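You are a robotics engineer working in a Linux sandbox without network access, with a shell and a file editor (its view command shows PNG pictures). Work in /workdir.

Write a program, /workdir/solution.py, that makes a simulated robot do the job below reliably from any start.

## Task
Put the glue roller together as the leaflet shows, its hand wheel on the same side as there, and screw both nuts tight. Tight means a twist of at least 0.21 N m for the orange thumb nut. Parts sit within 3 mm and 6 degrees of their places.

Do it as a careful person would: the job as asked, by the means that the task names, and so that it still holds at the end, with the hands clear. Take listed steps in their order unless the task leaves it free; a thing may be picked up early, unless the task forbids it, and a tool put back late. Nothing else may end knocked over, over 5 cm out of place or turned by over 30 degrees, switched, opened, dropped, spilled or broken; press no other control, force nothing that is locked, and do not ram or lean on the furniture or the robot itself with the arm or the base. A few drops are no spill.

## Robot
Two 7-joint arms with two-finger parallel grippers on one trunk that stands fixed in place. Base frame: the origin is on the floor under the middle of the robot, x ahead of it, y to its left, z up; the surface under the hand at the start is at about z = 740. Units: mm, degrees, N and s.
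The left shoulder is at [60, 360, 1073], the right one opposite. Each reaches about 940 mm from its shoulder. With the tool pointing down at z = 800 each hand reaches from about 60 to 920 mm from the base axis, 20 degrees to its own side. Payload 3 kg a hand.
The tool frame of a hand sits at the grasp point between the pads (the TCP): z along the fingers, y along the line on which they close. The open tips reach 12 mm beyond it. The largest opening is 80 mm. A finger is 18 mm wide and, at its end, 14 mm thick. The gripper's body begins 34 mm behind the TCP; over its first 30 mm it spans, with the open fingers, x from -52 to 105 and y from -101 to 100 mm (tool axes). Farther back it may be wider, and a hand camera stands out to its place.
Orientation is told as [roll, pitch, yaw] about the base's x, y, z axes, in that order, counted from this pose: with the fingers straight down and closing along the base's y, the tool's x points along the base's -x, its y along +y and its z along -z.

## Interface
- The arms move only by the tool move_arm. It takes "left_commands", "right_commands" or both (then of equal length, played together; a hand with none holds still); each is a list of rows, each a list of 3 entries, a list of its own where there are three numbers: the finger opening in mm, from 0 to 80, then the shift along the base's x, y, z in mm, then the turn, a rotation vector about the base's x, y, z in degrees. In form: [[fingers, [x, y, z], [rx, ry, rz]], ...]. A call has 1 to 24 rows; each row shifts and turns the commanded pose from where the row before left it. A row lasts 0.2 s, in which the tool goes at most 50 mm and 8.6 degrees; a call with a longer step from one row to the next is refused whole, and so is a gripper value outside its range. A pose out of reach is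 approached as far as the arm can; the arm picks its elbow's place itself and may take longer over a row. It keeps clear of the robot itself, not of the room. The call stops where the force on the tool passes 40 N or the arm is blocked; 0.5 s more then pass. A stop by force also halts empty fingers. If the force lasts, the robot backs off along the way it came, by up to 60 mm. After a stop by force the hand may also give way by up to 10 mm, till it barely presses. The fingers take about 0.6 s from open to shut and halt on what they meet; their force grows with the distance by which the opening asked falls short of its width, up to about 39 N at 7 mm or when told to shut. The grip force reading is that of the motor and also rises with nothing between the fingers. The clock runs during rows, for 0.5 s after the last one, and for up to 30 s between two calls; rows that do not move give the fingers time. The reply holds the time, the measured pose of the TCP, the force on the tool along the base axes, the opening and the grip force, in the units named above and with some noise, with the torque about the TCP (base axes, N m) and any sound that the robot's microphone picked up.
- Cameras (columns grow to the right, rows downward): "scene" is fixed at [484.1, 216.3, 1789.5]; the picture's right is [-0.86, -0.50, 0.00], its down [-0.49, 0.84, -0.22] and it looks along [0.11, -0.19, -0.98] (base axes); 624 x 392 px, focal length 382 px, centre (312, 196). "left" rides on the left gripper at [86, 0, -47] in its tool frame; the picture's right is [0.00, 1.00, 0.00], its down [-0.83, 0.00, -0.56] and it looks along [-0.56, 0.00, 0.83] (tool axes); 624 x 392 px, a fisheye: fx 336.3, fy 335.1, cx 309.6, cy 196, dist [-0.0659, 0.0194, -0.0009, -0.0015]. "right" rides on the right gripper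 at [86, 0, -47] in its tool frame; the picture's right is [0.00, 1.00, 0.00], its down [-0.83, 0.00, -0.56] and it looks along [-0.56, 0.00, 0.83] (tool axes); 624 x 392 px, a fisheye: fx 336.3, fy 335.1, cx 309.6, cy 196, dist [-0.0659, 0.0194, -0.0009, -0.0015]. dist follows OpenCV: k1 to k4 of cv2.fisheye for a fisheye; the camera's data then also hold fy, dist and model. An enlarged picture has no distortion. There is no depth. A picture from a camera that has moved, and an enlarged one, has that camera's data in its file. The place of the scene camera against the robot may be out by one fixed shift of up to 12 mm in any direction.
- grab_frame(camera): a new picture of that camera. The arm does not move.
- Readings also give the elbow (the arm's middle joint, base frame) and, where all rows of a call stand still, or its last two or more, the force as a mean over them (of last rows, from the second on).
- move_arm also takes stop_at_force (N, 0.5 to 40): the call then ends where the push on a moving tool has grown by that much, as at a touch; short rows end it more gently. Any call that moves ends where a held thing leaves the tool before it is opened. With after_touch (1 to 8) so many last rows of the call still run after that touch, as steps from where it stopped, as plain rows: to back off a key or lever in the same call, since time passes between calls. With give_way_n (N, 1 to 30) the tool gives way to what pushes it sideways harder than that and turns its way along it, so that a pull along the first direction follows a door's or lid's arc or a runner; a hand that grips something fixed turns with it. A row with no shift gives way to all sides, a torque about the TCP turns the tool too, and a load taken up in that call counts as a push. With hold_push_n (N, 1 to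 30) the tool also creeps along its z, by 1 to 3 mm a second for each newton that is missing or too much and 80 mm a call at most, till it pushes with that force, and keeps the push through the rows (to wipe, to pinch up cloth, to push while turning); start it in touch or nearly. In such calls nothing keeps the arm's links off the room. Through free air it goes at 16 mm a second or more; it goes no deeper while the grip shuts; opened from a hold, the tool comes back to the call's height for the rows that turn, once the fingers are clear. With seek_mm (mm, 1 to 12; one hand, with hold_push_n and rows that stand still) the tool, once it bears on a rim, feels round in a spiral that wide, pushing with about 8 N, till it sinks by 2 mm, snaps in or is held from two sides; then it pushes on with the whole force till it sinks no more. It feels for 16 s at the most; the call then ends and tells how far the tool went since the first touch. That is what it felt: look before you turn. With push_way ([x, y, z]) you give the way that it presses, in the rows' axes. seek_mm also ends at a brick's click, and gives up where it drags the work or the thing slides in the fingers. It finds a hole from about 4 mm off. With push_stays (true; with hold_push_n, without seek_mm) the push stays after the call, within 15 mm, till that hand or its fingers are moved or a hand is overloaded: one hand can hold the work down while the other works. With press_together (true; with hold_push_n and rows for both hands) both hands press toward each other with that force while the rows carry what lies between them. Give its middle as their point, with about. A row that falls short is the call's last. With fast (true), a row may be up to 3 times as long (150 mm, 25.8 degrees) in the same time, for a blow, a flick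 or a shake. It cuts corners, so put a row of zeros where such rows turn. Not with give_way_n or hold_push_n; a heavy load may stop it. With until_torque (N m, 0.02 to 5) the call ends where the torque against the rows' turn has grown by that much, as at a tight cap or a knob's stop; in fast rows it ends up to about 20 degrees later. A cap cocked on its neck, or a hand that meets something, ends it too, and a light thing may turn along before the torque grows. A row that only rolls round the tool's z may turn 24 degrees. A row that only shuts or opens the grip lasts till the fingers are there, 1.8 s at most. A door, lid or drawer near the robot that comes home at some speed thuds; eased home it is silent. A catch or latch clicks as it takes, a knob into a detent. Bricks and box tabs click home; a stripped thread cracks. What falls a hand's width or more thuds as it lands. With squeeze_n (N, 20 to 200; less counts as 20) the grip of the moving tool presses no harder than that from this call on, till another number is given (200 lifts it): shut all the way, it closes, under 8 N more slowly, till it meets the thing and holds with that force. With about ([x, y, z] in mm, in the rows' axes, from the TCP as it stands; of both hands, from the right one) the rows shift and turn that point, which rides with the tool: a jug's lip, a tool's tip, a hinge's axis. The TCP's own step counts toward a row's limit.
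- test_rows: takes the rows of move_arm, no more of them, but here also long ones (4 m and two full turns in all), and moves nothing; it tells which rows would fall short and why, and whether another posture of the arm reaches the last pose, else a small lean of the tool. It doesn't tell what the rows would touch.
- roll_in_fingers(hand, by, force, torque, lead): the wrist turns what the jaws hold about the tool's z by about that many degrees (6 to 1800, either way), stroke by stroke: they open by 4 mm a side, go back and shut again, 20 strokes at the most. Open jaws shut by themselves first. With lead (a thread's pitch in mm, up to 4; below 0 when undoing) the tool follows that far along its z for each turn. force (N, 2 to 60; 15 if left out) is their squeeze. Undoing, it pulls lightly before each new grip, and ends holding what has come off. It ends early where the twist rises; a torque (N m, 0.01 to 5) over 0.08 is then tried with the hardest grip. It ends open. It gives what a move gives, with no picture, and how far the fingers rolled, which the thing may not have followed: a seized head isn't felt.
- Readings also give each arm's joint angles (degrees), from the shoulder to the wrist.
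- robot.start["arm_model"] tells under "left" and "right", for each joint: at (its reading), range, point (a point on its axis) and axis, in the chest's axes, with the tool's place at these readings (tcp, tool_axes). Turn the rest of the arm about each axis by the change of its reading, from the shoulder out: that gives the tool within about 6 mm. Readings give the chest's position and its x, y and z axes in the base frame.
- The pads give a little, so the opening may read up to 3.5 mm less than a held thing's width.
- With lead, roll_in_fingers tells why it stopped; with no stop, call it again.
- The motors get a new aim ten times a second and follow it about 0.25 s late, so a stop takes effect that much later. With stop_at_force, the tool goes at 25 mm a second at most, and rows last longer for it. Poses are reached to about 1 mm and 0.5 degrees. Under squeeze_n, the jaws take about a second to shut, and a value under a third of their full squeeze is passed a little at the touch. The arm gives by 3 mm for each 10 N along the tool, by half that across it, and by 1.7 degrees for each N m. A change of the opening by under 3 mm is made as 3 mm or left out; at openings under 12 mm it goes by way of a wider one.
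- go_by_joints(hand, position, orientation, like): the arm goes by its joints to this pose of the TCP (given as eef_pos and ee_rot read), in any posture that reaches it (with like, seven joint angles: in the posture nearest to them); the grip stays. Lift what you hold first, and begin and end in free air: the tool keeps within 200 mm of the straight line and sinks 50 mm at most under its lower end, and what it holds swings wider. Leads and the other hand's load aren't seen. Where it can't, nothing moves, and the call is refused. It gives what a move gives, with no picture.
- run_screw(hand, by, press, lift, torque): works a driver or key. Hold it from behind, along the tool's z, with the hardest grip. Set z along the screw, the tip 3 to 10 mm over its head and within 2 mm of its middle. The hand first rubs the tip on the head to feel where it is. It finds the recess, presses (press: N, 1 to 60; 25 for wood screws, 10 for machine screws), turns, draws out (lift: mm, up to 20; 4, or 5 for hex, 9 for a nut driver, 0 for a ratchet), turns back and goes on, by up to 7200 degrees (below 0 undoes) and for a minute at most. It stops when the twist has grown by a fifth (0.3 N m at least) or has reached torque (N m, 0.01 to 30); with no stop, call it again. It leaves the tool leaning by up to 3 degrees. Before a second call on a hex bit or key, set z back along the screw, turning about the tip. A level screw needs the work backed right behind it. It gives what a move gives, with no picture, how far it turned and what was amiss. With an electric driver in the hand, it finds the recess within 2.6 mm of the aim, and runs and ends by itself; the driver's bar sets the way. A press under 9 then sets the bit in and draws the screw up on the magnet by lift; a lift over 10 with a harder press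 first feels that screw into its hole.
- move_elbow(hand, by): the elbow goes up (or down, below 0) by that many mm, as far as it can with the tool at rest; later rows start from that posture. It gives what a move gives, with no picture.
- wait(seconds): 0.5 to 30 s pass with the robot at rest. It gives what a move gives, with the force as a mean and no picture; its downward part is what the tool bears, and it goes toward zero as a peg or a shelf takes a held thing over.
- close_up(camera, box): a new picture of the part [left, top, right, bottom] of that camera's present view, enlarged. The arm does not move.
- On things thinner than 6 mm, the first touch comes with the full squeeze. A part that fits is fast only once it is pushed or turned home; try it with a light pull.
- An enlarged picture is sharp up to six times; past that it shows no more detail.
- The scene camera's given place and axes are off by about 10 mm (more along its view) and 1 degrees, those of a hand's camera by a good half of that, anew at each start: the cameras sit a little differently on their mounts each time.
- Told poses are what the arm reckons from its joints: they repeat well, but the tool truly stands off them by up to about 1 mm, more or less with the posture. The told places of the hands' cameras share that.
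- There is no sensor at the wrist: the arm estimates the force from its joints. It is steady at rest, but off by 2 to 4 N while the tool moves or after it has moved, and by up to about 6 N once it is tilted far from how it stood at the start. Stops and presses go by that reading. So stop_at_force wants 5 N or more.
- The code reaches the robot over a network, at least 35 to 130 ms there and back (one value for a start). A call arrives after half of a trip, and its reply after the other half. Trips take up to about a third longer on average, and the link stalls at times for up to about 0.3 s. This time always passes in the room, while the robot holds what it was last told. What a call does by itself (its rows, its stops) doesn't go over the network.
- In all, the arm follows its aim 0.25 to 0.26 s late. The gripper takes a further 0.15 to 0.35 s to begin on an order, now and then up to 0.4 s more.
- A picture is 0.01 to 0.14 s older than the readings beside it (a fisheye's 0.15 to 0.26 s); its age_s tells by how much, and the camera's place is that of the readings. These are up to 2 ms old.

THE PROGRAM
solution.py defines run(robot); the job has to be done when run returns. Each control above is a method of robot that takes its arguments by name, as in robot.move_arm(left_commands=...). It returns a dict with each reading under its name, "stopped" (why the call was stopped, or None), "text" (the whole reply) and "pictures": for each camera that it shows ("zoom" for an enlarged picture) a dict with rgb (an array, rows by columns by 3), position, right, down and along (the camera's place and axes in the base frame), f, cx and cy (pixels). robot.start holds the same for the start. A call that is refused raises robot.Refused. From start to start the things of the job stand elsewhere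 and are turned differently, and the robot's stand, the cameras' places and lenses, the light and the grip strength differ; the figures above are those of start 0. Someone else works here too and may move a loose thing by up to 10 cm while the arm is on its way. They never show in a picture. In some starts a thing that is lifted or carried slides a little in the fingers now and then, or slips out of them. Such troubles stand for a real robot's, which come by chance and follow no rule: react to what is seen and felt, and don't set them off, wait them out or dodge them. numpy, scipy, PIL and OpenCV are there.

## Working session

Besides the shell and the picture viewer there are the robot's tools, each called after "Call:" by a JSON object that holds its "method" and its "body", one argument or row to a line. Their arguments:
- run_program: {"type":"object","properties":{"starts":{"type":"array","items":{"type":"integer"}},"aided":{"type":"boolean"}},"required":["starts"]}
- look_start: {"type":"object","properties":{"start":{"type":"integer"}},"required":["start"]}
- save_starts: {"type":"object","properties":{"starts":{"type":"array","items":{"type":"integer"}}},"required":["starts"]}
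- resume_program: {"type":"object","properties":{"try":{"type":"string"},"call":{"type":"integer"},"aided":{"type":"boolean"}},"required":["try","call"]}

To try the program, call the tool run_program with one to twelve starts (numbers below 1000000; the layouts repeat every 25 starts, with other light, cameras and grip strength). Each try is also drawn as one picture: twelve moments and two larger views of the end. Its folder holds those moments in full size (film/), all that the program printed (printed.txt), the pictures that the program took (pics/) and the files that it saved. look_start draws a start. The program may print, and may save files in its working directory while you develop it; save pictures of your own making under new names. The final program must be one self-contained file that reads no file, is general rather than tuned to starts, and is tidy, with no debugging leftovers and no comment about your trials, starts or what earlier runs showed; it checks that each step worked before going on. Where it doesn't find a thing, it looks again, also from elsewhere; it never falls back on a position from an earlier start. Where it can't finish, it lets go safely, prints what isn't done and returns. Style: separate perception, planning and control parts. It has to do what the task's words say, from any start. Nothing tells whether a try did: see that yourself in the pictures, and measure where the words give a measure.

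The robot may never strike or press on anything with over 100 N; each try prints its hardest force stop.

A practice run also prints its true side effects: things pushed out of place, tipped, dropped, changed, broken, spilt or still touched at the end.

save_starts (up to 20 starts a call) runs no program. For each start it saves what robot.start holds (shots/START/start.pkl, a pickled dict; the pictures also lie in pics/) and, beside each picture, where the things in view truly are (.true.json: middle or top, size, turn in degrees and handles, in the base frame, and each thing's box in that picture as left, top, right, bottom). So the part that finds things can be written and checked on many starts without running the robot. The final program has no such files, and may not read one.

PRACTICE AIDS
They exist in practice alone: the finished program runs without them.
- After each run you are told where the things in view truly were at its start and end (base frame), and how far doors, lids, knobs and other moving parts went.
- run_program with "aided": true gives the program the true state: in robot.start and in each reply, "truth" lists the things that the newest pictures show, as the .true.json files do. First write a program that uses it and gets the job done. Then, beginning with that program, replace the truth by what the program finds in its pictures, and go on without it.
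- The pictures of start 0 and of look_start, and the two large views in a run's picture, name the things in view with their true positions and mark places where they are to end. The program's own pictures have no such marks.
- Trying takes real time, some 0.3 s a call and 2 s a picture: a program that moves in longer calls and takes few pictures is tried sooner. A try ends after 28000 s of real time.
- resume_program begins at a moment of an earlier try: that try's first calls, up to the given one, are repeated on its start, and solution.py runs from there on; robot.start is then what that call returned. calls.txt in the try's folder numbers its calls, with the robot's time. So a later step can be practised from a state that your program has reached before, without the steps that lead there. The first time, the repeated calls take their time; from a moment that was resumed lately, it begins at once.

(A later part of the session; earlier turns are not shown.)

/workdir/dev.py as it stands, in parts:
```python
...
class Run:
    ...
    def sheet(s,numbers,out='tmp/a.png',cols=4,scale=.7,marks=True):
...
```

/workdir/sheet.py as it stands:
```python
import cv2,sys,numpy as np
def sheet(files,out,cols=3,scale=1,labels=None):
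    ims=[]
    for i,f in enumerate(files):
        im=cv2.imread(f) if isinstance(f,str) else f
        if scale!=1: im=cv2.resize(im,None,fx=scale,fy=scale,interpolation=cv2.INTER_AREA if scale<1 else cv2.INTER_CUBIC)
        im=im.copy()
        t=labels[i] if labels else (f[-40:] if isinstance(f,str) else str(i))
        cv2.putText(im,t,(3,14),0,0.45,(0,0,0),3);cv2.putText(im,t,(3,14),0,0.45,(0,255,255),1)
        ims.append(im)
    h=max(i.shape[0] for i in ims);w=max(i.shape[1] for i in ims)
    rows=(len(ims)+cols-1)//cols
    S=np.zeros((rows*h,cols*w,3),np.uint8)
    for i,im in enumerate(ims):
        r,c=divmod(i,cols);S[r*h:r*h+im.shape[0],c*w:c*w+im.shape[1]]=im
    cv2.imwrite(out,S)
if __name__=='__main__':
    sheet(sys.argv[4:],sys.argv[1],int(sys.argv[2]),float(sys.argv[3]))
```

```bash
cd /workdir && grep -n "STATE step10" runs/033_start23/log.txt; awk '/STATE step10/{f=1} f{print; n++} n>75{exit}' runs/033_start23/log.txt | cut -c1-260
```

```text
309:[639 1025s r638] STATE step10
[639 1025s r638] STATE step10
[639 1025s r638] take thumb nut [ 587.2 -327.7  756.5] right w29 tcp[ 0.   0.  18.3] lean 0 open 47 cost 1.4+1.4
[644 1036s r642]   best thumb nut p[146] 0.76 seen 1.00 tint 1.00 [ 586.7 -327.8  748.3] [  0.   -0.2 121.7] n1 moved [0.1 0.5 0.3] [ 0.  -0.2 -0. ]
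[648 1042s r645] take -> gap 29.0 F[ 1.2 -2.3  0.1] M[ 0.2  0.2 -0. ] tcp[-0.7 -0.2 18.4]
[652 1045s r648]   best thumb nut p[147] 0.75 seen 0.98 tint 1.00 [ 586.7 -328.4  788.3] [ -0.3   0.2 121.9] n1 moved [-0.6  0.   0.5] [-0.1  0.2  0. ]
[652 1045s r648] pick_up -> gap 29.0 F[ 0.2 -1.1 -0.1] M[ 0.2  0.1 -0.1] tcp[-0.1 -0.3 17.9] [ 0.1 -0.3 -0. ] x[-0.5  0.8 -0. ]
[655 1052s r652]   best thumb nut p[148] 0.72 seen 1.00 tint 1.00 [670.   67.  894.7] [ -0.    0.2 152.7] n1 moved [-0.1 -0.1 -0. ] [-0.1  0.2  0. ]
[655 1052s r652]   best frame p[148] 0.64 seen 0.28 tint 0.75 [692.   -4.9 739.8] [  0.   -0.  -57.2] n1 moved [ 0.3 -0.1 -0.2] [ 0.  -0.   0.1]
[655 1052s r652] misfit -> [  0.2  -0.3 -24.1] [-0.1 -0.   0.1]
[659 1055s r656]   best thumb nut p[149] 0.71 seen 1.00 tint 1.00 [670.3  67.5 870.5] [ -0.    0.2 152.7] n1 moved [-0.1 -0.1 -0. ] [-0.1  0.2 -0. ]
[659 1055s r656]   best frame p[149] 0.62 seen 0.22 tint 0.62 [691.7  -5.1 739.9] [ -0.1  -0.  -57.3] n1 moved [ 0.  -0.3 -0.1] [-0.1 -0.  -0.1]
[659 1055s r656] misfit -> [-0.  -0.8  0.2] [-0.1  0.1 -0. ]
[663 1058s r660]   best thumb nut p[150] 0.71 seen 1.00 tint 1.00 [670.6  66.2 871.2] [ -0.    0.2 152.7] n1 moved [-0.1 -0.1 -0. ] [-0.1  0.2 -0. ]
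[663 1058s r660]   best frame p[150] 0.63 seen 0.22 tint 0.62 [691.7  -5.4 740. ] [ -0.1  -0.  -57.3] n1 moved [ 0.2 -0.1  0. ] [-0.1 -0.  -0. ]
[663 1058s r660] misfit -> [-0.2  0.3 -0.4] [-0.1  0.1 -0. ]
[663 1058s r660] line_up -> thumb nut lean 0 fall 0.0 open 39 cost 0.8 depth 10.4
[664 1060s r663] STOPPED move_arm stopped in row 5 (right hand): touch
[665 1062s r665] STOPPED move_arm stopped in row 4 (right hand): touch
[665 1062s r665] lower -> 10.4 left 6.5 F[ 0.7 -0.6 -0.3]
[666 1092s r693] screw -> 450 0.3 fingers rolled: 450.0 strokes: 4 F[ 2.1 -0.9 -0.6]
[668 1093s r694]   best frame p[151] 0.43 seen 0.12 tint 0.25 [691.5  -5.1 740. ] [  0.    0.  -57.3] n1 moved [-0.3 -0.1  0. ] [0. 0. 0.]
Setback: the frame is not where it was.
[672 1098s r697]   search frame p[152] 0.65 seen 0.60 tint 1.00 [692.2  -4.8 740.1] [  0.1   0.  -57.2] 
[676 1105s r700]   search frame p[153] 0.65 seen 0.41 tint 0.80 [691.5  -5.  739.7] [ -0.1  -0.  -57.2] 
[679 1108s r702]   search frame p[154] 0.65 seen 0.53 tint 0.79 [692.4  -4.7 739.7] [  0.1  -0.  -57.2] 
[679 1108s r702]   fit frame p[152, 153, 154] 0.65 seen 0.52 tint 0.84 [692.   -4.9 739.9] [  0.   -0.  -57.1] moved [ 0.  -0.  -0.1] [ 0. -0.  0.]
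[679 1108s r702] calibrated [-2.8  2.3 -9.5] [-0.1  0.2  0.4] sd [0.4 0.2 0.2] [0.  0.1 0.1] cast [0.5 2.4]
[679 1108s r702] patches 
[684 1121s r706] patches orange 807,65 a1519
[691 1132s r711]   search thumb nut p[156, 157] 0.00 seen 1.00 tint 0.00 [780.   40.8 741.9] [ -1.8  -1.7 118.8] 
[695 1136s r712] patches orange 535,38 a476
[695 1136s r712] patches 
[702 1147s r718]   search thumb nut p[159, 160] 0.23 seen 1.00 tint 0.00 [516.2  40.1 763.5] [ 119.   -34.5 -107.8] 
[714 1165s r726] patches 
[729 1192s r738] patches grey 776,-510 a460 | gold 954,-355 a10868 | gold 720,-561 a1307 | gold 941,-299 a1469 | green 964,-168 a405 | green 967,-50 a170 | grey 947,-177 a688 | grey 963,-99 a456 | grey 978,-34 a194 | grey 956,-54 a280 | orange 972,-200 a124 | 
[740 1205s r746]   search thumb nut p[169, 171] 0.00 seen 0.00 tint 0.00 [ 966.1 -175.   762.7] [ 72.9 -24.1  99. ] 
[740 1205s r746]   search thumb nut p[170, 172] 0.14 seen 1.00 tint 0.00 [ 968.  -287.6  757.5] [  41.3   -3.6 -126.2] 
[749 1218s r753]   search thumb nut p[173, 174] 0.00 seen 0.00 tint 0.00 [ 967.7 -123.   747.3] [75.  13.  88.7] 
[757 1230s r760]   search thumb nut p[175, 176] 0.00 seen 0.00 tint 0.00 [978.5  12.7 763. ] [ 62.4 -41.8 111.2] 
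[764 1241s r765]   search thumb nut p[177, 178] 0.31 seen 0.39 tint 0.00 [956.8 -76.  769.2] [ 137.7  -44.6 -143.9] 
[770 1254s r772]   search thumb nut p[179, 180] 0.13 seen 1.00 tint 0.00 [ 704.9 -579.7  769.2] [ 90.1 -43.7 100.2] 
[787 1284s r786] patches grey 510,-371 a610 | gold 959,-388 a13642
[803 1313s r800] patches 
[815 1333s r808] patches grey 503,568 a3056 | white 500,561 a3701
[830 1356s r817] patches grey 604,-545 a899 | white 726,-567 a35093 | gold 949,-378 a9497 | grey 793,-534 a604 | white 957,-558 a52518 | gold 954,-305 a3102
[846 1382s r829] patches white 500,-562 a2251 | grey 513,-214 a342 | gold 955,-404 a12728 | grey 984,-543 a272 | white 984,-519 a140 | white 792,-520 a945 | green 988,-204 a519 | grey 942,-56 a171 | grey 982,-170 a133 | white 982,-170 a185
[860 1408s r842] patches orange 738,145 a1497
[867 1420s r848]   search thumb nut p[205, 206] 0.26 seen 0.97 tint 0.00 [712.  143.8 747.5] [ 57.7 -11.8   9.5] 
[867 1420s r848] take thumb nut [ 556.3 -413.4  748.5] right w29 tcp[ 0.   0.  18.3] lean 0 open 47 cost 1.4+2.0
[874 1436s r854]   best thumb nut p[207] 0.88 seen 1.00 tint 1.00 [ 555.9 -413.5  740.7] [ 0.1 -0.1 10.2] n1 moved [-0.5 -0.   0.7] [ 0.1 -0.1  0.1]
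[878 1442s r857] take -> gap 28.1 F[ 0.6 -0.5 -1.3] M[0.  0.2 0. ] tcp[-0.2 -0.1 17.8]
[882 1446s r860]   best thumb nut p[208] 0.77 seen 0.86 tint 0.77 [ 555.5 -413.3  780.8] [ 0.  -0.2 10.2] n1 moved [0.1 0.1 0.7] [-0.  -0.2  0.1]
[882 1446s r860] pick_up -> gap 28.1 F[ 1.1 -1.5 -1.5] M[ 0.1  0.2 -0.1] tcp[-0.2 -0.2 17.1] [ 0.   0.3 -0.1] x[1.  0.2 0. ]
[885 1452s r865]   best thumb nut p[209] 0.64 seen 0.86 tint 1.00 [670.1  66.5 896.3] [ 0.1  0.5 33.1] n1 moved [-0.4 -0.1  0.2] [0.  0.6 0.1]
[885 1452s r865]   best frame p[209] 0.65 seen 0.20 tint 0.75 [692.   -4.5 739.9] [  0.   -0.  -56.8] n1 moved [-0.3  0.2 -0.1] [ 0.  -0.   0.3]
[885 1452s r865] misfit -> [ -0.8   0.2 -25.5] [-0.1 -0.   0.1]
[887 1455s r867] STOPPED move_arm stopped in row 6 (right hand): touch
[888 1456s r869] STOPPED move_arm stopped in row 3 (right hand): touch
Setback: the thumb nut met something above its place.
[890 1458s r873] put_down thumb nut
[896 1474s r883] lower -> 15.0 left 0.3 F[-1.5 -3.   4.4]
[898 1478s r884] put_down -> [ 745.  -301.6  802.8]
[901 1482s r887]   search frame p[210] 0.66 seen 0.57 tint 0.88 [692.   -4.4 740.1] [  0.1   0.  -57.1] 
[905 1490s r890]   search frame p[211] 0.65 seen 0.43 tint 0.90 [691.5  -5.  739.7] [ -0.   -0.  -57.1] 
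[908 1494s r892]   search frame p[212] 0.71 seen 0.45 tint 0.91 [692.   -4.8 739.9] [  0.2  -0.  -57.2] 
[908 1494s r892]   fit frame p[210, 211, 212] 0.67 seen 0.48 tint 0.89 [691.8  -4.8 740. ] [  0.1  -0.  -57.2] moved [ 0.1 -0.  -0. ] [ 0.1 -0.  -0. ]
[908 1494s r892] calibrated [-2.8  2.3 -9.6] [-0.1  0.2  0.4] sd [0.4 0.2 0.2] [0.  0.1 0.1] cast [0.5 2.4]
[911 1499s r895] patches orange 744,-301 a754
[911 1499s r895] patches 
[918 1509s r900]   search thumb nut p[214, 215] 0.83 seen 1.00 tint 1.00 [ 745.6 -301.5  748.3] [  -0.1    0.  -148.6] 
[921 1512s r902] patches 
[921 1512s r902] patches 
[937 1538s r914] patches white 496,-472 a917 | gold 956,-354 a11814 | grey 944,-541 a669 | gold 959,-302 a3208 | green 961,-174 a350 | green 963,-59 a163 | grey 980,-156 a10394 | orange 967,-208 a109 | orange 965,-136 a103 | orange 968,-88 a45 | orange 976,-26
[952 1564s r928] patches grey 514,214 a406 | grey 521,438 a195 | white 500,567 a1865
[960 1582s r937]   search thumb nut p[225, 226] 0.00 seen 0.00 tint 0.00 [ 970.9 -185.8  769.8] [ 153.9  -37.6 -138.6] 
[969 1594s r944]   search thumb nut p[227, 228] 0.00 seen 0.00 tint 0.00 [ 991.  -149.3  753.9] [101.2 -17.5 -89.3] 
```

```bash
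cd /workdir && cat src/50_survey.py
```

```text
# ======================================================================================
# The bench: what is known to be where, and the looks that keep that true
# ======================================================================================
WORK_AREA = np.array([(490.0, -570.0), (990.0, 570.0)])
PARTS = [step.kind for step in STEPS]
BOARDS = (ROLLER_BOARD, BEARING_BOARD)
MOST_ODDNESS = 2.0


def oddness(patch, kind):
    """How unlike that kind of part a patch is: 0 at best, inf for the wrong colour. Glare may leave
    only a sliver of orange, so its size tells less."""
    sides = np.sort(kind.shape.solids.high - kind.shape.solids.low)
    usual = sides[1] * sides[2] * (0.6 if kind.rolls else 0.9)
    if patch.colour == kind.colour or {patch.colour, kind.colour} == {"gold", "orange"}:
        weight = 0.55 if patch.colour == "orange" else 1.0
        return weight * abs(np.log(patch.area / usual)) + (patch.colour != kind.colour)
    return np.inf


class Bench:
    def __init__(self, robot):
        self.arms = [Arm(robot, "left"), Arm(robot, "right")]
        self.things = []
        self.overviews = []
        self.survey_eyes = {}
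        self.last_seen = {}

    def all_of(self, *kinds):
        return [thing for thing in self.things if thing.kind in kinds]

    @property
    def frame(self):
        return self.all_of(FRAME)[0]

    def others(self, *left_out):
        held = [arm.load for arm in self.arms]
        return [thing for thing in self.things if thing not in left_out and thing not in held]

    def nearest_arm(self, point):
        return min(self.arms, key=lambda arm: np.linalg.norm(point[:2] - arm.kinematics.shoulder[:2]))

    def missing(self):
        return [kind for kind in dict.fromkeys(PARTS) if len(self.all_of(kind)) < PARTS.count(kind)]

    def forget(self, thing):
        """Take a part's place as unknown, so that it will be looked for."""
        if thing in self.things and not thing.step:
            self.things.remove(thing)
            self.last_seen[thing.kind] = thing.centre

    def loose(self, kind):
        """The parts of a kind that are not yet seated; a missing one is sought near its last place, then all over."""
        areas = [WORK_AREA] * 4
        if kind in self.last_seen:
            spot = np.clip(self.last_seen[kind][:2], WORK_AREA[0] + 80, WORK_AREA[1] - 80)
            areas = [(spot - 135, spot + 135)] * 2 + areas
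        for area in areas:
            if kind in self.missing():
                self.identify([patch for arm in sorted(self.arms, key=self.is_parked)
                               for patch in self.patches_in(self.look_over(arm, *area))])
        things = [thing for thing in self.all_of(kind) if not thing.step]
        if not things:
            raise Hopeless(f"the {kind.name} is nowhere to be seen")
        return things

    def set_frame(self, place):
        move = on_table(place) @ inverse(self.frame.pose)
        for thing in self.things:
            if thing.step or thing.kind is FRAME:
                thing.pose = move @ thing.pose

    @staticmethod
    def rest_pose(arm):
        x, y, _ = arm.kinematics.shoulder
        return shift(x + 390, y + 160 * np.sign(y), TABLE_TOP + 310) @ DOWN

    def is_parked(self, arm):
        return difference(arm.aim, self.rest_pose(arm))[0] < 20

    def park(self, arm):
        if not self.is_parked(arm):
            self._travel(arm, self.rest_pose(arm))
            arm.unwind()

    def travel(self, arm, goal):
        """Bring the tool to the goal, with the other arm out of the way."""
        for other in self.arms:
            if other is not arm:
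                self.park(other)
        self._travel(arm, goal)

    def _travel(self, arm, goal):
        arm.aim = arm.tool
        way = plan_route(arm, Obstacles(self.others()), goal)
        if way is None:
            raise Setback("no free way leads there")
        arrived = arm.follow(way, 35.0)
        failure = arm.stopped or "out of reach"
        arm.raise_elbow()
        if not arrived:
            raise Setback(f"the {arm.side} arm was stopped on its way: {failure}")
        if difference(arm.aim, goal)[0] > 0.5 and not arm.feel_to(goal):
            raise Setback(f"the {arm.side} hand met something on its way down")

    def go_and_see(self, arm, point, radius, distance, drawback, blockers=()):
        """Go where the camera sees round the point; False if there is no such place."""
        obstacles = Obstacles(self.others())
        tool = plan_view(arm, obstacles, Obstacles(blockers), point, 0.5 * radius, distance, drawback)
        if tool is None:
            tool = plan_view(arm, obstacles, Obstacles([]), point, 0.2 * radius, distance, drawback)
        if tool is not None:
            self.travel(arm, tool)
        return tool is not None

    def first_look(self, *kinds):
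        """Find the leaflet or the frame, with the hand higher than anything on the table."""
        found = {}
        for (ahead, aside), arm in itertools.product(((560, 70), (500, 200), (620, 0)), self.arms):
            side = np.sign(arm.kinematics.shoulder[1])
            self.travel(arm, shift(ahead, side * aside, TABLE_TOP + 320) @ turn(EZ, -side * aside / 8)
                        @ turn(EY, -20) @ DOWN)
            picture = arm.photograph(np.array([830, 0, TABLE_TOP + 20]), 290)
            reds = sorted(colour_patches(picture, ["red"], height=TABLE_TOP + 30), key=lambda patch: -patch.area)
            places = {FRAME: [seed for red in reds[:2] for seed in grid(red.centre[:2] - 72, red.centre[:2] + 72, 48)],
                      LEAFLET: grid((800, -300), (1150, 300), 36)}
            for kind in kinds:
                if places[kind] and kind not in found:
                    match = search(kind, places[kind], [picture], 24, blockers=[Thing(*item) for item in found.items()])
                    if match.score > GOOD_SCORE and match.seen > 0.3:
                        found[kind] = on_table(match.pose)
                        self.overviews = [picture] if kind is LEAFLET else self.overviews
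            if len(found) == len(kinds):
                return found
        raise Setback(f"the {' or the '.join(kind.name for kind in kinds)} is not to be seen")

    def measure_frame(self, arm, count):
        """Look at the frame from several sides, which also tells how the camera sits on the hand."""
        pictures, sightings, blockers = [], [], self.others(self.frame)
        views = itertools.cycle([((0, -18, 50), 135, 320), ((-45, 0, 85), 90, 175), ((45, 0, 85), 90, 175)])
        for spot, radius, distance in itertools.islice(views, count):
            point = apply(self.frame.pose, spot)
            eyes = [picture.eye for picture in pictures]
            if self.go_and_see(arm, point, 0.7 * radius, distance, partial(sameness, point, eyes)):
                picture = arm.photograph(point, radius)
                match = search(FRAME, [self.frame.centre], [picture], 18, blockers=blockers)
                if match.score > GOOD_SCORE and same_pose(FRAME, match.pose, self.frame.pose, 45, 15):
                    pictures.append(picture)
                    sightings.append(match.pose)
        match = calibrate(pictures, sightings, blockers) if len(pictures) > 1 else None
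        if match is None or match.score <= GOOD_SCORE:
            raise Setback("the frame is not where it was")
        self.set_frame(match.pose)
        if not arm.camera.cast.any():
            arm.camera.cast = colour_cast(pictures, self.frame, blockers)

    def check_frame(self):
        """Make sure of the frame's place, and find it anew if it has been moved."""
        try:
            self.measure_frame(self.nearest_arm(self.frame.centre), 3)
        except Setback:
            self.set_frame(self.first_look(FRAME)[FRAME])
            self.measure_frame(self.nearest_arm(self.frame.centre), 3)

    def see_frame(self, picture, blockers=()):
        """The frame's pose as this picture shows it or, if too little of it shows, as last seen."""
        match = best_fit(FRAME, [self.frame.pose], picture, ON_TABLE, self.others(self.frame) + list(blockers), (1, 4))
        if match.seen < 0.1:
            return self.frame.pose
        if match.score < GOOD_SCORE:
            raise Setback("the frame is not where it was")
        self.set_frame(match.pose)
        return match.pose

    def inspect(self, arm, thing, step):
        """Look whether a part that was put in has reached its seat, and note where it is."""
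        kind, others = thing.kind, self.others(thing)
        if not self.go_and_see(arm, thing.centre, 0, 230, partial(hidden_share, thing, Obstacles(others))):
            raise Setback(f"the {kind.name} can't be looked at")
        picture = arm.photograph(thing.centre, kind.shape.radius + 45)
        seat = self.see_frame(picture) @ step.seat
        match = best_fit(kind, [shift(z=height) @ seat for height in (0, 3, 6, *range(10, int(step.entry), 5))],
                         picture, NEARLY, others, (1.5,))
        if match.score < GOOD_SCORE:
            raise Setback(f"the {kind.name} is not to be seen at its seat")
        thing.pose = slid_over(kind, match.pose, seat, picture.eye)
        if sits_at(kind, thing.pose, seat):
            thing.step, thing.pose = step, self.frame.pose @ step.seat
        return thing.step is step

    def photograph_patch(self, arm, patch, waiting, count, distance, earlier=()):
        """Get that many pictures of a patch, and on the way of the waiting ones that show well."""
        tall = self.all_of(FRAME, LEAFLET) if patch.colour else []
        while len(patch.pictures) < count:
            eyes = list(earlier) + [picture.eye for picture in patch.pictures]
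            drawback = partial(sameness, patch.centre, eyes)
            if not self.go_and_see(arm, patch.centre, patch.radius, distance, drawback, tall):
                return
            eye = (arm.tool @ arm.camera.mount)[:3, 3]
            for other in [patch] + waiting:
                sight = eye - other.centre
                if other is patch or (
                        len(other.pictures) < count and np.linalg.norm(sight) < 1.35 * distance
                        and angle_between(sight, EZ) < 52
                        and all(angle_between(sight, picture.eye - other.centre) > 28 for picture in other.pictures)
                        and in_sight(arm, arm.tool, other.centre, 0.7 * other.radius, Obstacles(tall))):
                    other.pictures.append(arm.photograph(other.centre, other.radius))

    def look_over(self, arm, low, high):
        """Photograph this arm's share of a rectangle of the table, tile by tile, from a new side each time."""
        tiles = [Patch(None, np.r_[middle, TABLE_TOP + 10], 0, 165) for middle in grid(low, high, 270)
                 if self.nearest_arm(middle) is arm]
        for k, tile in enumerate(tiles):
            eyes = self.survey_eyes.setdefault(tuple(np.round(tile.centre / 100)), [])
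            self.photograph_patch(arm, tile, [] if eyes else tiles[k + 1:], 1, 320, eyes)
            eyes += [picture.eye for picture in tile.pictures]
        return [tile for tile in tiles if tile.pictures]

    def find_furniture(self, arm, pictures):
        leaflet = self.all_of(LEAFLET)[0]
        self.overviews += pictures
        match = search(LEAFLET, [leaflet.centre], self.overviews, 24, blockers=self.others(leaflet))
        if match.score > GOOD_SCORE:
            leaflet.pose = on_table(match.pose)
        if all(self.nearest_arm(board.centre) is not arm for board in self.all_of(*BOARDS)):
            seeds = [seed for seed in grid(WORK_AREA[0] + 90, WORK_AREA[1] - 90, 60) if self.nearest_arm(seed) is arm]
            matches = {kind: search(kind, seeds, pictures, 30) for kind in BOARDS if not self.all_of(kind)}
            kind = max(matches, key=lambda kind: matches[kind].score + 0.12 * (kind is ROLLER_BOARD), default=None)
            if kind and matches[kind].score > 0.35:
                self.things.append(Thing(kind, on_table(matches[kind].pose)))

    def patches_in(self, tiles):
        colours = sorted({kind.colour for kind in PARTS})
        return [patch for tile in tiles for patch in colour_patches(tile.pictures[0], colours, self.others())
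                if np.abs(patch.centre - tile.centre).max() < tile.radius
                and (patch.centre[:2] > WORK_AREA[0]).all() and (patch.centre[:2] < WORK_AREA[1]).all()]

    def explained(self, patch):
        return any(thing.solids.distance(apply(inverse(thing.pose), patch.centre[None]))[0] < 10
                   or np.linalg.norm(thing.centre - patch.centre) < 18
                   for thing in self.all_of(*PARTS) if thing in self.others())

    def survey(self):
        self.things = [Thing(*item) for item in self.first_look(FRAME, LEAFLET).items()]
        for again in (False, True):
            patches = []
            for arm in self.arms if self.missing() else ():
                if not again:
                    self.measure_frame(arm, 6)
                if tiles := self.look_over(arm, *WORK_AREA):
                    self.find_furniture(arm, [tile.pictures[0] for tile in tiles])
                    patches += self.patches_in(tiles)
            self.identify(patches)
        return True

    def identify(self, found):
        """Find out which missing parts the patches are, the likeliest ones first."""
        patches = []
        for patch in sorted(found, key=lambda patch: -patch.area):
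            if not any(other.colour == patch.colour and np.linalg.norm(other.centre - patch.centre) < 20
                       for other in patches):
                patch.radius = 1.15 * patch.radius + 30
                patches.append(patch)

        def least_oddness(patch):
            return min([oddness(patch, kind) for kind in self.missing()], default=np.inf)

        doubtful = []
        for limit, arm in itertools.product((0.7, MOST_ODDNESS), sorted(self.arms, key=self.is_parked)):
            while mine := sorted([patch for patch in patches if least_oddness(patch) < limit
                                  and self.nearest_arm(patch.centre) is arm and not self.explained(patch)],
                                 key=lambda patch: (-len(patch.pictures), least_oddness(patch))):
                patches.remove(mine[0])
                self.photograph_patch(arm, mine[0], mine[1:], 2, 290)
                doubtful += self.recognise(arm, mine[0])
                mine[0].pictures.clear()
        for _, thing in sorted(doubtful, key=lambda guess: -guess[0]):
            if thing.kind in self.missing() and Obstacles(self.others()).admit(thing.kind, thing.pose):
                self.things.append(thing)

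    def recognise(self, arm, patch):
        """Note the missing part that a patch turns out to be. If that is in doubt even after a second look,
        give the guesses with their merits instead."""
        kinds = [kind for kind in self.missing() if oddness(patch, kind) < MOST_ODDNESS]
        obstacles, guesses = Obstacles(self.others()), []
        for second_look in (False, True):
            if len(patch.pictures) < 2:
                break
            matches = {kind: search(kind, [patch.centre], patch.pictures, 56 if kind.rolls else 24,
                                    (0, 7, 14) if kind.rolls else (0, BOARD_THICKNESS), self.others(),
                                    partial(obstacles.bear, kind))
                       for kind in kinds}
            kinds = sorted((kind for kind in kinds if matches[kind].score > 0.35 and matches[kind].tint > 0.15),
                           key=lambda kind: -matches[kind].score)
            for kind in kinds:
                match = matches[kind]
                merit = match.score - 0.16 * (not obstacles.bear(kind, match.pose))
                thing = Thing(kind, obstacles.rested(kind, match.pose))
                if match.seen > 0.6 and merit > SURE_SCORE:
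                    self.things.append(thing)
                    return []
                if match.seen > 0.3 and merit > FAIR_SCORE:
                    guesses.append((merit, thing))
            if not kinds or second_look:
                break
            eyes = [picture.eye for picture in patch.pictures]
            centre = apply(matches[kinds[0]].pose, kinds[0].shape.centre)
            patch = Patch(patch.colour, centre, patch.area, kinds[0].shape.radius + 25)
            self.photograph_patch(arm, patch, [], 2, 250, eyes)
        return guesses
```

```bash
cd /workdir && cat dev.py | head -80 && cat > tmp/v.py <<'E'
from dev import *
r=Run('033_start23')
r.sheet([150,151,152,153],cols=2,scale=1.0,marks=True)
E
./py tmp/v.py
```

```text
import pickle,time,sys,glob,json
from lib import *
from sheet import sheet
np.set_printoptions(precision=2,suppress=True,linewidth=170)
def rpy(T): return Rotation.from_matrix(T[:3,:3]).as_euler('xyz',degrees=True)
def show(T): return f'{T[:3,3]} {rpy(T)}'
def draw(pic,items,z=1,flip=True):
    im=cv2.resize(pic.rgb[:,:,::-1],None,fx=z,fy=z,interpolation=cv2.INTER_CUBIC)
    cols=[(255,255,0),(255,0,255),(0,255,0),(0,0,255)]
    for j,(kind,T) in enumerate(items):
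        s=kind.shape;idx=s.facing(apply(inverse(T),pic.eye));P=apply(T,s.points[idx])
        for u in pic.project(P[pic.shows(P)]):cv2.circle(im,tuple(int(a) for a in ((u+.5)*z-.5)*16),12,cols[j%4],-1,cv2.LINE_AA,4)
    return np.ascontiguousarray(im[::-1,::-1]) if flip else im
KINDS={k.name:k for k in (FRAME,LEAFLET,BEARING_BOARD,ROLLER_BOARD,*PARTS)}
class Run:
    def __init__(s,name):
        s.dir=sorted(glob.glob(f'/workdir/runs/{name}*'))[-1] if not str(name).startswith('/') else name
        s.log=pickle.load(open(s.dir+'/log.pkl','rb'));s.files=sorted(glob.glob(s.dir+'/pics/*_zoom.png'),key=lambda f:int(f.split('/')[-1].split('_')[0]))
        s.files=s.files[len(s.files)-len(s.log['pictures']):];s.start=int(s.dir.split('start')[-1].split('_')[0]);s.events=s.log['events']
    def pic(s,n,final=False):
        m=s.log['pictures'][n];cam=Camera.__new__(Camera);cam.correction,cam.certainty,cam.mount=s.log['cameras'][m['side']] if final else (m['correction'],m['certainty'],m['mount'])
        cam.cast=m.get('cast',np.zeros(2));T=m['told'];shot=dict(rgb=cv2.imread(s.files[n])[:,:,::-1].copy(),f=m['focal'],cx=m['middle'][0],cy=m['middle'][1],position=T[:3,3],right=T[:3,0],down=T[:3,1],along=T[:3,2])
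        p=Picture(shot,cam,hand_solids(round(m['gap']),round(m['gap'])));p.number=n;return p
    def things(s): return [Thing(KINDS[n],T,STEPS[k] if k is not None else None) for n,T,k in s.log['things']]
    def sheet(s,numbers,out='tmp/a.png',cols=4,scale=.7,marks=True):
        ims=[];labels=[]
        for n in numbers:
            ev=[e for e in s.events if n in e['pictures'] and 'kind' in e] if marks else []
            best={}
            for e in ev:
                if e['kind'] not in best or len(e['pictures'])<=2:best[e['kind']]=e
            ims.append(draw(s.pic(n),[(KINDS[e['kind']],e['pose']) for e in best.values()]));labels.append(f'{n} '+' '.join(f"{e['kind'][:6]} {e['score']:.2f}" for e in best.values()))
        sheet(ims,out,cols,scale,labels)
```

```bash
cd /workdir && cat src/20_perception.py
```

```text
# ======================================================================================
# Perception: colour patches say where to look, fitted edges say what lies there and how
# ======================================================================================
PICTURE_SIZE = np.array([624, 392])
HOUSING = 35.0
# Each colour is a polygon over log(red / green) and log(green / blue).
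COLOURS = {"orange": [(0.40, 0.30), (0.46, 0.62), (0.8, 1.6), (1.6, 1.6), (0.9, 0.42)],
           "gold": [(0.08, 0.60), (0.42, 0.64), (0.8, 1.6), (0.8, 3), (0.0, 3)],
           "blue": [(-0.08, -0.22), (-0.22, -0.1), (-1.2, -0.3), (-1.2, -1.5), (-0.08, -1.5)],
           "green": [(-0.22, 0.27), (-0.2, 1.2), (-1.5, 1.2), (-1.2, 0.36)],
           "red": [(0.27, -0.2), (0.30, 0.13), (0.6, 0.30), (1.4, 0.5), (1.4, -0.2)],
           "grey": [(-0.12, -0.25), (-0.07, 0.02), (0.0, 0.15), (0.06, 0.16), (0.10, 0.08), (0.08, -0.25)],
           "white": [(-0.04, -0.02), (-0.04, 0.15), (0.04, 0.26), (0.13, 0.24), (0.17, 0.16), (0.13, -0.02)]}
# Where the light is so bright that red nears its limit, the warm colours look paler.
GLARE = 215
PALE_COLOURS = {"orange": [(0.34, 0.28), (0.34, 0.60), (0.40, 0.9), (0.9, 1.6), (0.9, 0.28)],
                "gold": [(-0.1, 0.3), (0.03, 0.36), (0.1, 0.47), (0.33, 0.6), (0.39, 0.9), (0.4, 1.6), (-0.1, 1.6)]}
FRAME_RED = np.array([0.49, 0.13])
ON_TABLE = np.array([20, 20, 0.4, 0.12, 0.12, 10])
LOOSE = np.array([10, 10, 10, 20, 20, 20])
NEARLY = np.array([3, 3, 3, 3, 3, 3])
GOOD_SCORE, FAIR_SCORE, SURE_SCORE = 0.45, 0.55, 0.65
PICTURE_SLACK = np.array([0.4, 0.4, 0.4, 0.05, 0.05, 0.05])


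def certainty(spread):
    """Inverse variances for spreads in mm and degrees."""
    return np.diag(np.r_[spread[:3], np.radians(spread[3:])] ** -2.0)


def as_step(transform):
    return np.r_[transform[:3, 3], np.radians(rotation_vector(transform))]


def told_pose(shot):
    axes = np.array([shot["right"], shot["down"], shot["along"]]).T
    return pose(shot["position"], Rotation.from_matrix(axes).as_matrix())


class Camera:
    """A hand camera: its lens, its told place on the hand, the correction found for that, and its colour cast."""

    def __init__(self, shot, tool):
        self.focal = np.array([shot["f"], shot.get("fy", shot["f"])])
        self.middle = np.array([shot["cx"], shot["cy"]])
        self.distortion = shot.get("dist")
        self.correction, self.cast = np.eye(4), np.zeros(2)
        self.certainty = certainty(np.array([5, 5, 8, 0.7, 0.7, 0.7]))
        self.mount, self.readings = inverse(tool) @ told_pose(shot), 1

    def note(self, shot, tool):
        self.readings += 1
        self.mount = blend(self.mount, inverse(tool) @ told_pose(shot), 1 / self.readings)

    def pixels(self, points):
        """Where points, given in the camera's frame, fall in its whole picture."""
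        off_axis = np.arctan2(np.linalg.norm(points[..., :2], axis=-1), points[..., 2])[..., None]
        if self.distortion is None:
            spread = np.tan(np.minimum(off_axis, 1.4))
        else:
            powers = np.minimum(off_axis, 1.3) ** (2 * np.arange(1, 5))
            spread = off_axis * (1 + powers @ np.asarray(self.distortion)[:, None])
        return self.middle + self.focal * spread * unit(points[..., :2])


class Picture:
    """An enlarged picture, free of distortion, with the hand as it stood in it."""

    def __init__(self, shot, camera, hand):
        self.rgb, self.focal, self.middle = shot["rgb"], shot["f"], np.array([shot["cx"], shot["cy"]])
        self.told, self.camera, self.hand = told_pose(shot), camera, hand
        self.tool = self.told @ inverse(camera.mount)
        self._gradients = {}

    @property
    def pose(self):
        return self.told @ self.camera.correction

    @property
    def eye(self):
        return self.pose[:3, 3]

    def project(self, points):
        seen = apply(inverse(self.pose), points)
        return self.focal * seen[..., :2] / np.maximum(seen[..., 2:], 1) + self.middle

    def apparent_move(self, points, a, b):
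        """How far across the sight these points of a thing move at most, between two of its poses."""
        before, after = apply(a, points), apply(b, points)
        return float(np.linalg.norm(np.cross(after - before, unit(before - self.eye)), axis=1).max())

    def rays(self, pixels):
        flat = (np.asarray(pixels, float) - self.middle) / self.focal
        return np.concatenate([flat, np.ones_like(flat[..., :1])], -1) @ self.pose[:3, :3].T

    def on_level(self, pixels, height):
        rays = self.rays(pixels)
        return self.eye + rays * (height - self.eye[2]) / np.minimum(rays[..., 2:], -0.05)

    def shows(self, points, blockers=()):
        """Whether the points lie in the picture and clear of the hand and the blockers."""
        pixels = self.project(points)
        clear = ((pixels > 3) & (pixels < np.array(self.rgb.shape[1::-1]) - 4)).all(1)
        for solids, place in [(self.hand, self.tool)] + [(thing.solids, thing.pose) for thing in blockers]:
            back, index = inverse(place), np.flatnonzero(clear)
            if len(index):
                eye, local = apply(back, self.eye), apply(back, points[index])
                beyond_housing = HOUSING * (solids is self.hand) * unit(local.mean(0) - eye)
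                clear[index] = ~solids.hides(local, eye + beyond_housing)
        return clear

    def gradients(self, level):
        if level not in self._gradients:
            image = 100 * np.log(self.rgb.astype(np.float32) + 30)
            for _ in range(level):
                image = cv2.pyrDown(image)
            image = cv2.GaussianBlur(image, (0, 0), 0.6 if level else 1.0)
            self._gradients[level] = [cv2.Sobel(image, -1, *way, scale=1 / 8) for way in ((1, 0), (0, 1))]
        return self._gradients[level]

    def match(self, pixels, normals, reach):
        """For each pixel: how far along its normal the likeliest edge lies, and how good that is."""
        level = int(np.clip(np.ceil(np.log2(reach / 3.5)), 0, 3))
        scale = 2 ** level
        steps = np.arange(-int(2.5 * reach / scale) - 2, int(2.5 * reach / scale) + 3)
        probes = (pixels[:, None] / scale + steps[:, None] * normals[:, None]).astype(np.float32)
        dx, dy = (cv2.remap(image, probes, None, cv2.INTER_LINEAR) for image in self.gradients(level))
        nx, ny = normals.astype(np.float32).T[..., None, None]
        across, along = (np.sqrt(np.einsum("ijk,ijk->ij", part, part))
                         for part in (dx * nx + dy * ny, dy * nx - dx * ny))
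        inner = across[:, 1:-1]
        strength = np.maximum(inner - 1.5 * along[:, 1:-1], 0)
        strength *= (inner >= across[:, :-2]) & (inner > across[:, 2:])
        quality = strength ** 2 / (strength ** 2 + 9) * (0.72 + 0.1 * np.log1p(strength))
        quality *= np.exp(-0.5 * (steps[1:-1] * scale / reach) ** 2)
        rows, best = np.arange(len(pixels)), quality.argmax(1)
        before, peak, after = (across[rows, best + k] for k in range(3))
        between = np.clip(0.5 * (after - before) / np.maximum(2 * peak - before - after, 1e-6), -0.5, 0.5)
        return (steps[best + 1] + between) * scale, quality[rows, best]

    @cached_property
    def edges(self):
        """Both ends of a short stroke through each edge pixel."""
        dx, dy = self.gradients(1)
        rows, columns = np.nonzero(cv2.Canny((16 * dx).astype(np.int16), (16 * dy).astype(np.int16),
                                             28, 52, L2gradient=True))
        dx, dy = dx[rows, columns], dy[rows, columns]
        strongest = np.arange(len(rows)), (dx ** 2 + dy ** 2).argmax(1)
        pixels = 2.0 * np.c_[columns, rows]
        return pixels, pixels + unit(np.c_[-dy[strongest], dx[strongest]])

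    def chroma(self):
        image = np.log(cv2.GaussianBlur(self.rgb.astype(np.float32), (0, 0), 1.3) + 8)
        return image[..., :2] - image[..., 1:]

    @cached_property
    def colours(self):
        """A mask for each colour, and one for glare."""
        cells = np.clip((self.chroma() - self.camera.cast + 2) * 100, 0, 499).astype(int)

        def within(corners):
            chart = cv2.fillPoly(np.zeros((500, 500), np.uint8), [np.int32((np.array(corners) + 2) * 100)], 1)
            return chart[cells[..., 1], cells[..., 0]]

        glare = np.uint8(self.rgb[..., 0] > GLARE)
        return {"glare": glare} | {name: np.where(glare, within(PALE_COLOURS.get(name, corners)), within(corners))
                                   for name, corners in COLOURS.items()}

    def tint(self, points, colour):
        """1 where the picture has that colour at a point, else 0."""
        pixels = self.project(points).astype(np.float32).reshape(-1, points.shape[-2], 2)
        return cv2.remap(self.colours[colour], pixels, None, cv2.INTER_NEAREST).reshape(points.shape[:-1])


@dataclass(eq=False)
class Patch:
    """A stretch of one colour: where it lies and how many square mm it covers."""
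    colour: str
    centre: np.ndarray
    area: float
    radius: float
    pictures: list = field(default_factory=list)


def colour_patches(picture, colours, known=(), height=TABLE_TOP + 18):
    """Patches of these colours that neither the hand nor a known thing accounts for."""
    free = np.ones(picture.rgb.shape[:2], np.uint8)
    for solids, place in [(picture.hand, picture.tool)] + [(thing.solids, thing.pose) for thing in known]:
        for body in solids.bodies:
            corners = apply(place, body)
            is_floor = np.ptp(body[:, 0]) > 150 and np.ptp(body[:, 2]) < 12
            if not is_floor and apply(inverse(picture.pose), corners)[:, 2].min() > 15:
                outline = cv2.convexHull(picture.project(corners).astype(np.int32))
                cv2.fillConvexPoly(free, outline, 0)
    free = cv2.erode(free, np.ones((9, 9), np.uint8))
    patches = []
    for colour in colours:
        mask = cv2.morphologyEx(picture.colours[colour] * free, cv2.MORPH_OPEN, np.ones((4, 4), np.uint8))
        mask = cv2.morphologyEx(mask, cv2.MORPH_CLOSE, np.ones((9, 9), np.uint8))
        count, labels, boxes, middles = cv2.connectedComponentsWithStats(mask)
        for label in range(1, count):
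            centre = picture.on_level(middles[label], height)
            scale = apply(inverse(picture.pose), centre)[2] / picture.focal
            area = boxes[label, cv2.CC_STAT_AREA] * scale ** 2
            if area > (35 if colour == "orange" else 120):
                pixels = np.argwhere(labels == label)[::5, ::-1]
                radius = np.linalg.norm(pixels - middles[label], axis=1).max() * scale
                patches.append(Patch(colour, centre, area, radius))
    return patches


@dataclass(eq=False)
class Match:
    """A fitted pose: how well its edges agree, their length and share in view, and how much had the colour."""
    pose: np.ndarray
    score: float
    length: float
    seen: float
    tint: float

    @property
    def evidence(self):
        return (self.score - 0.3) * self.length


def edge_pulls(picture, points, tangents, reach):
    """For edge points in the camera's frame: the way to each one's edge, its distance, weight and quality."""
    depth = np.maximum(points[:, 2:], 10)
    flat = points[:, :2] / depth
    normals = unit(tangents[:, :2] - flat * tangents[:, 2:])[:, ::-1] * (-1, 1)
    scale = picture.focal / depth[:, 0]
    reach = max(1.5, reach * np.median(scale))
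    offsets, quality = picture.match(picture.focal * flat + picture.middle, normals, reach)
    weights = quality / (1 + (1.5 * offsets / reach) ** 2) / (0.3 ** 2 + scale ** -2)
    return np.c_[normals, -(normals * flat).sum(1)], offsets / scale, weights, quality


def fit(kind, start, pictures, spread, reach, blockers=(), calibrate=False):
    """Move a shape from `start` till its edges lie on those of the pictures.

    spread tells how far it may be off (mm and degrees, in its own axes), reach how far edges are sought.
    With calibrate, the camera's place on the hand is corrected as well. From a single picture,
    the pose is the one that this picture shows, whatever the error of the camera's told place."""
    shape, camera = kind.shape, pictures[0].camera
    state = np.zeros((2 + len(pictures), 6))
    priors = [certainty(spread), camera.certainty if calibrate else 1e12 * np.eye(6)]
    for picture in pictures:
        doubt = np.linalg.inv(certainty(PICTURE_SLACK)) + (not calibrate) * np.linalg.inv(picture.camera.certainty)
        priors.append(np.linalg.inv(doubt))
    reaches = np.repeat(np.geomspace(reach, 0.2, 2 + int(2 * np.log(reach / 0.2))), 2)
    place, views = start, []
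    for round_number, reach in enumerate(reaches):
        if round_number in (0, len(reaches) // 2):
            views = [_showing(shape, place, picture, blockers) for picture in pictures]
        normal, target = block_diag(*priors), -block_diag(*priors) @ state.ravel()
        scores = np.zeros(2)
        for k, (picture, (index, points, exactness, _)) in enumerate(zip(pictures, views)):
            if len(index) < 10:
                continue
            view = inverse(picture.pose @ nudge(state[1]) @ nudge(state[2 + k])) @ place
            seen = apply(view, points)
            ways, misses, weights, quality = edge_pulls(picture, seen, shape.tangents[index] @ view[:3, :3].T, reach)
            own = ways @ view[:3, :3]
            rates = np.zeros((len(index), len(state), 6))
            rates[:, 0] = np.c_[own, np.cross(points, own)]
            rates[:, 1] = rates[:, 2 + k] = -np.c_[ways, np.cross(seen, ways)]
            rates = rates.reshape(len(index), -1)
            weights = weights * exactness * shape.weights[index]
            normal += rates.T @ (rates * weights[:, None])
            target += rates.T @ (weights * misses)
            scores += quality @ shape.weights[index], shape.weights[index].sum()
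        steps = np.linalg.solve(normal, target).reshape(-1, 6)
        place = place @ nudge(steps[0])
        state += steps
        state[0] = as_step(inverse(start) @ place)
    if len(pictures) == 1:
        place = pictures[0].pose @ inverse(pictures[0].pose @ nudge(state[2])) @ place
    match = Match(place, scores[0] / max(scores[1], 1) + kind.faint, scores[1],
                  np.mean([view[3] for view in views]), tint_share(kind, place, pictures, blockers))
    if calibrate and match.score > GOOD_SCORE:
        camera.correction = camera.correction @ nudge(state[1])
        camera.certainty = np.linalg.inv(np.linalg.inv(normal)[6:12, 6:12])
    return match


def best_fit(kind, starts, picture, spread, blockers, reaches=(0.8, 3.0)):
    """The best of the fits from several starts, each with a narrow and a wide search for edges."""
    matches = [fit(kind, start, [picture], spread, reach, blockers) for start in starts for reach in reaches]
    longest = max(match.length for match in matches)
    return max(matches, key=lambda match: match.score * min(match.length / max(longest, 1) + 0.3, 1))


def _showing(shape, place, picture, blockers):
    eye = apply(inverse(place), picture.eye)
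    facing = shape.facing(eye)
    index = facing[picture.shows(apply(place, shape.points[facing]), blockers)]
    return (index, *shape.seen_at(index, eye), shape.weights[index].sum() / max(shape.weights[facing].sum(), 1))


def tint_share(kind, place, pictures, blockers=()):
    """How much of a thing has its colour, leaving out where glare may have washed that out."""
    points, coloured, counted = apply(place, kind.shape.inner), 0, 0
    for picture in pictures if kind.colour else ():
        tints, shown = picture.tint(points, kind.colour) > 0, picture.shows(points, blockers)
        coloured += (tints & shown).sum()
        counted += (shown & (tints | (picture.tint(points, "glare") == 0))).sum()
    return coloured / max(counted, 8)


@lru_cache(maxsize=None)
def ways_to_lie(kind):
    """Poses that cover all the ways in which a thing may lie, its lowest point at height 0."""
    shape = kind.shape
    if kind.stands:
        yaws = range(-134, -45, 4) if kind is LEAFLET else range(0, 360 // len(kind.twins), 6)
        return np.array([turn(EZ, yaw) @ shift(*-shape.centre[:2]) for yaw in yaws])
    if kind.rolls:
        leans, yaw_step = [turn(EY, angle) for angle in range(-24, 25, 6)], 6
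    else:
        large = shape.radius > 45
        ups = np.vstack([np.eye(3), -np.eye(3), sphere_points(160 if large else 120)])
        twins = np.array(kind.twins)[:, :3, :3]
        ups = [up for up in ups if (twins @ up @ (0.1, 0.2, 1)).max() < up @ (0.1, 0.2, 1) + 0.03]
        leans, yaw_step = [align(up, EZ) for up in ups], 10 if large else 15
    poses = np.array([turn(EZ, yaw) @ lean @ pose(-shape.centre) for lean in leans for yaw in range(0, 360, yaw_step)])
    poses[:, 2, 3] -= (poses[:, 2, :3] @ shape.solids.corners.T + poses[:, 2, 3:]).min(1)
    return poses


def _outlines(shape, poses, picture):
    """Points and tangents, in the shape's frame, of the edges that each pose shows."""
    sights = picture.eye - poses[:, :3, :3] @ shape.centre - poses[:, :3, 3]
    index = np.array([shape.outline(sight @ place[:3, :3]) for sight, place in zip(sights, poses)])
    return shape.points[index], shape.tangents[index]


def _placed(poses, points):
    return points @ poses[:, :3, :3].transpose(0, 2, 1) + poses[:, None, :3, 3]


def scan(kind, poses, pictures, cell, half):
    """Slide each pose over a grid on the table; give the best place and its merit for each."""
    shape, width, bins = kind.shape, 2 * half + 1, 8
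    height = min(np.mean(poses[:, 2, :3] @ shape.centre + poses[:, 2, 3]), TABLE_TOP + 70)
    merits = np.zeros((len(poses), width, width), np.float32)
    for picture in pictures:
        eye = picture.eye

        def cast(points):
            share = (height - eye[2]) / np.minimum(points[..., 2:] - eye[2], -60)
            return (eye + (points - eye) * share)[..., :2] / cell

        points, tangents = _outlines(shape, poses, picture)
        spots, inner = cast(_placed(poses, points)), cast(_placed(poses, shape.inner))
        ways = cast(_placed(poses, points + tangents)) - spots
        everywhere = np.concatenate([spots, inner], 1).reshape(-1, 2)
        corner = np.floor(everywhere.min(0)) - half
        size = (np.ceil(everywhere.max(0)) + half + 1 - corner).astype(int)

        here, ahead = (picture.on_level(pixels, height)[:, :2] / cell for pixels in picture.edges)
        slopes = np.arctan2(*(ahead - here).T) * bins / np.pi
        here = np.round(2 * (here - corner)).astype(int)
        inside = ((here >= 0) & (here < 2 * size)).all(1)
        maps = np.zeros((bins + 1, *size), np.float32)
        for k in range(bins):
            far = np.ones(2 * size, np.uint8)
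            far[tuple(here[inside & (np.abs(wrap(slopes - k, bins)) < 0.95)].T)] = 0
            maps[k] = np.exp(-cv2.distanceTransform(far, cv2.DIST_L2, 3)[::2, ::2].clip(0, 20) ** 2 / 7)
        maps[:bins] += 0.5 - 0.5 * maps[:bins].mean(0)
        if kind.colour:
            grid = (np.moveaxis(np.indices(size), 0, -1) + corner) * cell
            maps[bins] = picture.tint(np.dstack([grid, np.full(size, height)]), kind.colour)
        windows = sliding_window_view((maps * 160).astype(np.uint8), (width, width), axis=(1, 2))

        channels = np.round(np.arctan2(ways[..., 0], ways[..., 1]) * bins / np.pi).astype(int) % bins
        channels = np.c_[channels, np.full(inner.shape[:2], bins)]
        cells = np.round(np.concatenate([spots, inner], 1) - corner).astype(int) - half
        for first in range(0, len(poses), 200):
            part = slice(first, first + 200)
            merits[part] += windows[channels[part], cells[part, :, 0], cells[part, :, 1]].sum(1, dtype=np.uint16)
    merits = merits.reshape(len(poses), -1)
    moved = poses.copy()
    moved[:, :2, 3] += (np.c_[np.divmod(merits.argmax(1), width)] - half) * cell
    return moved, merits.max(1)


def settle(kind, poses, pictures, reach):
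    """Pull many poses onto the pictures' edges at once; give the better ones, best first."""
    shape = kind.shape
    damping = certainty(ON_TABLE / 4 if kind.stands else LOOSE / 8) + 1e9 * np.diag([0, 0, 0, kind.rolls, 0, 0])
    if kind.stands:
        damping += 1e9 * np.diag([0, 0, 1, 1, 1, 0])
    for share in (1.3, 0.9, 0.6, 0.4):
        outlines = [_outlines(shape, poses, picture) for picture in pictures]
        for _ in range(3):
            normal, target, merits = np.tile(damping, (len(poses), 1, 1)), 0, 0
            for picture, (points, tangents) in zip(pictures, outlines):
                views = inverse(picture.pose) @ poses
                ways, misses, weights, quality = (part.reshape(*points.shape[:2], -1) for part in edge_pulls(
                    picture, _placed(views, points).reshape(-1, 3),
                    (tangents @ views[:, :3, :3].transpose(0, 2, 1)).reshape(-1, 3), reach * share))
                own = ways @ views[:, :3, :3]
                rates = np.concatenate([own, np.cross(points, own)], -1)
                weighted = (rates * weights).transpose(0, 2, 1)
                normal, target = normal + weighted @ rates, target + weighted @ misses
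                merits = merits + quality.mean((1, 2))
            poses = poses @ nudge(np.linalg.solve(normal, target)[..., 0])
        sunken = (poses[:, 2, :3] @ shape.solids.corners.T + poses[:, 2, 3:]).min(1) < TABLE_TOP - 6
        poses = poses[np.argsort(sunken - merits)[:max(12, len(poses) * 2 // 3)]]
    return poses


def same_pose(kind, a, b, distance, angle):
    """Whether two poses of a thing agree, its symmetry allowed for."""
    if np.linalg.norm(apply(a, kind.shape.centre) - apply(b, kind.shape.centre)) > distance:
        return False
    if kind.rolls:
        return min(angle_between(a[:3, 0], (b @ twin)[:3, 0]) for twin in kind.twins) < angle
    if kind is NUT:
        return angle_between(a[:3, 2], b[:3, 2]) < angle
    return min(difference(a, b @ twin)[1] for twin in kind.twins) < angle


def slid_over(kind, place, seat, eye):
    """One picture tells a small part's distance only roughly: slide it along the sight toward the seat's plumb line."""
    centre, doubt = apply(place, kind.shape.centre), 70 / kind.shape.radius
    sight, off = unit(centre - eye), centre - apply(seat, kind.shape.centre)
    return pose(sight * np.clip(-off[:2] @ sight[:2] / (sight[:2] @ sight[:2] + 0.03), -doubt, doubt)) @ place


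def sits_at(kind, place, seat):
    """Whether a part is at its seat, with no corner riding high on something."""
    corners = kind.shape.solids.corners
    return same_pose(kind, place, seat, 2.7, 6) and (apply(place, corners) - apply(seat, corners))[:, 2].max() < 2.6


def upright(kind, place):
    """Of the poses that look the same, the one whose z points up the most."""
    if kind.rolls:
        return place @ turn(EX, np.degrees(np.arctan2(-place[2, 1], place[2, 2])))
    return max((place @ twin for twin in kind.twins), key=lambda option: round(option[2, 2], 3))


def search(kind, seeds, pictures, span, levels=(0.0,), blockers=(), possible=lambda place: True):
    """The possible pose of a thing that suits the pictures best, within `span` of one of the seeds."""
    cell = 6.0 if kind.stands else 3.0 if kind.shape.radius > 45 else 2.0
    starts = np.concatenate([shift(*seed[:2], TABLE_TOP + level) @ ways_to_lie(kind)
                             for seed in seeds for level in levels])
    poses, merits = scan(kind, starts, pictures, cell, int(span / cell))
    finalists = []
    for place in settle(kind, poses[np.argsort(-merits)[:90]], pictures, cell):
        if len(finalists) < 4 and not any(same_pose(kind, place, other, cell, 8) for other in finalists):
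            finalists.append(place)
    matches = [fit(kind, place, pictures, ON_TABLE if kind.stands else LOOSE, cell / 2, blockers)
               for place in finalists]
    best = max(matches, key=lambda match: match.evidence * (1 + possible(match.pose)))
    best.pose = upright(kind, best.pose)
    return best


def on_table(place):
    return shift(*place[:2, 3], TABLE_TOP) @ turn(EZ, heading(place))


def colour_cast(pictures, frame, blockers):
    """By how much the light and the camera tint things, judged by the frame's red base."""
    points, samples = apply(frame.pose, [(*spot, 10) for spot in grid((-90, -80), (90, 45), 9)]), []
    for picture in pictures:
        columns, rows = picture.project(points[picture.shows(points, [frame, *blockers])]).astype(int).T
        samples.append(picture.chroma()[rows, columns])
    return (np.median(np.vstack(samples), 0) - FRAME_RED) * (0.7, 1.0)


def calibrate(pictures, sightings, blockers):
    """Correct a camera's place on its hand from pictures of the frame, and the pose that each one shows."""
    camera, start = pictures[0].camera, on_table(sightings[0])
    marks = np.array([(x, y, z) for x in SIDES for y, z in ((0, POST_TOP), (-80, 0), (50, 0))])
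    seen = [apply(inverse(picture.pose) @ place, marks) for picture, place in zip(pictures, sightings)]
    stiffness = np.linalg.cholesky(camera.certainty).T

    def frame_at(values):
        return start @ shift(*values[6:8]) @ turn(EZ, values[8])

    def misses(values):
        gaps = [apply(picture.pose @ nudge(values[:6]), points) - apply(frame_at(values), marks)
                for picture, points in zip(pictures, seen)]
        return np.r_[np.ravel(gaps), stiffness @ values[:6]]

    values = least_squares(misses, np.zeros(9), loss="soft_l1", x_scale=[1] * 3 + [0.005] * 3 + [1] * 3).x
    before = camera.correction
    camera.correction = before @ nudge(values[:6])
    match = fit(FRAME, frame_at(values), pictures, ON_TABLE, 1.5, blockers, calibrate=True)
    if match.score <= GOOD_SCORE:
        camera.correction = before
    return match
```

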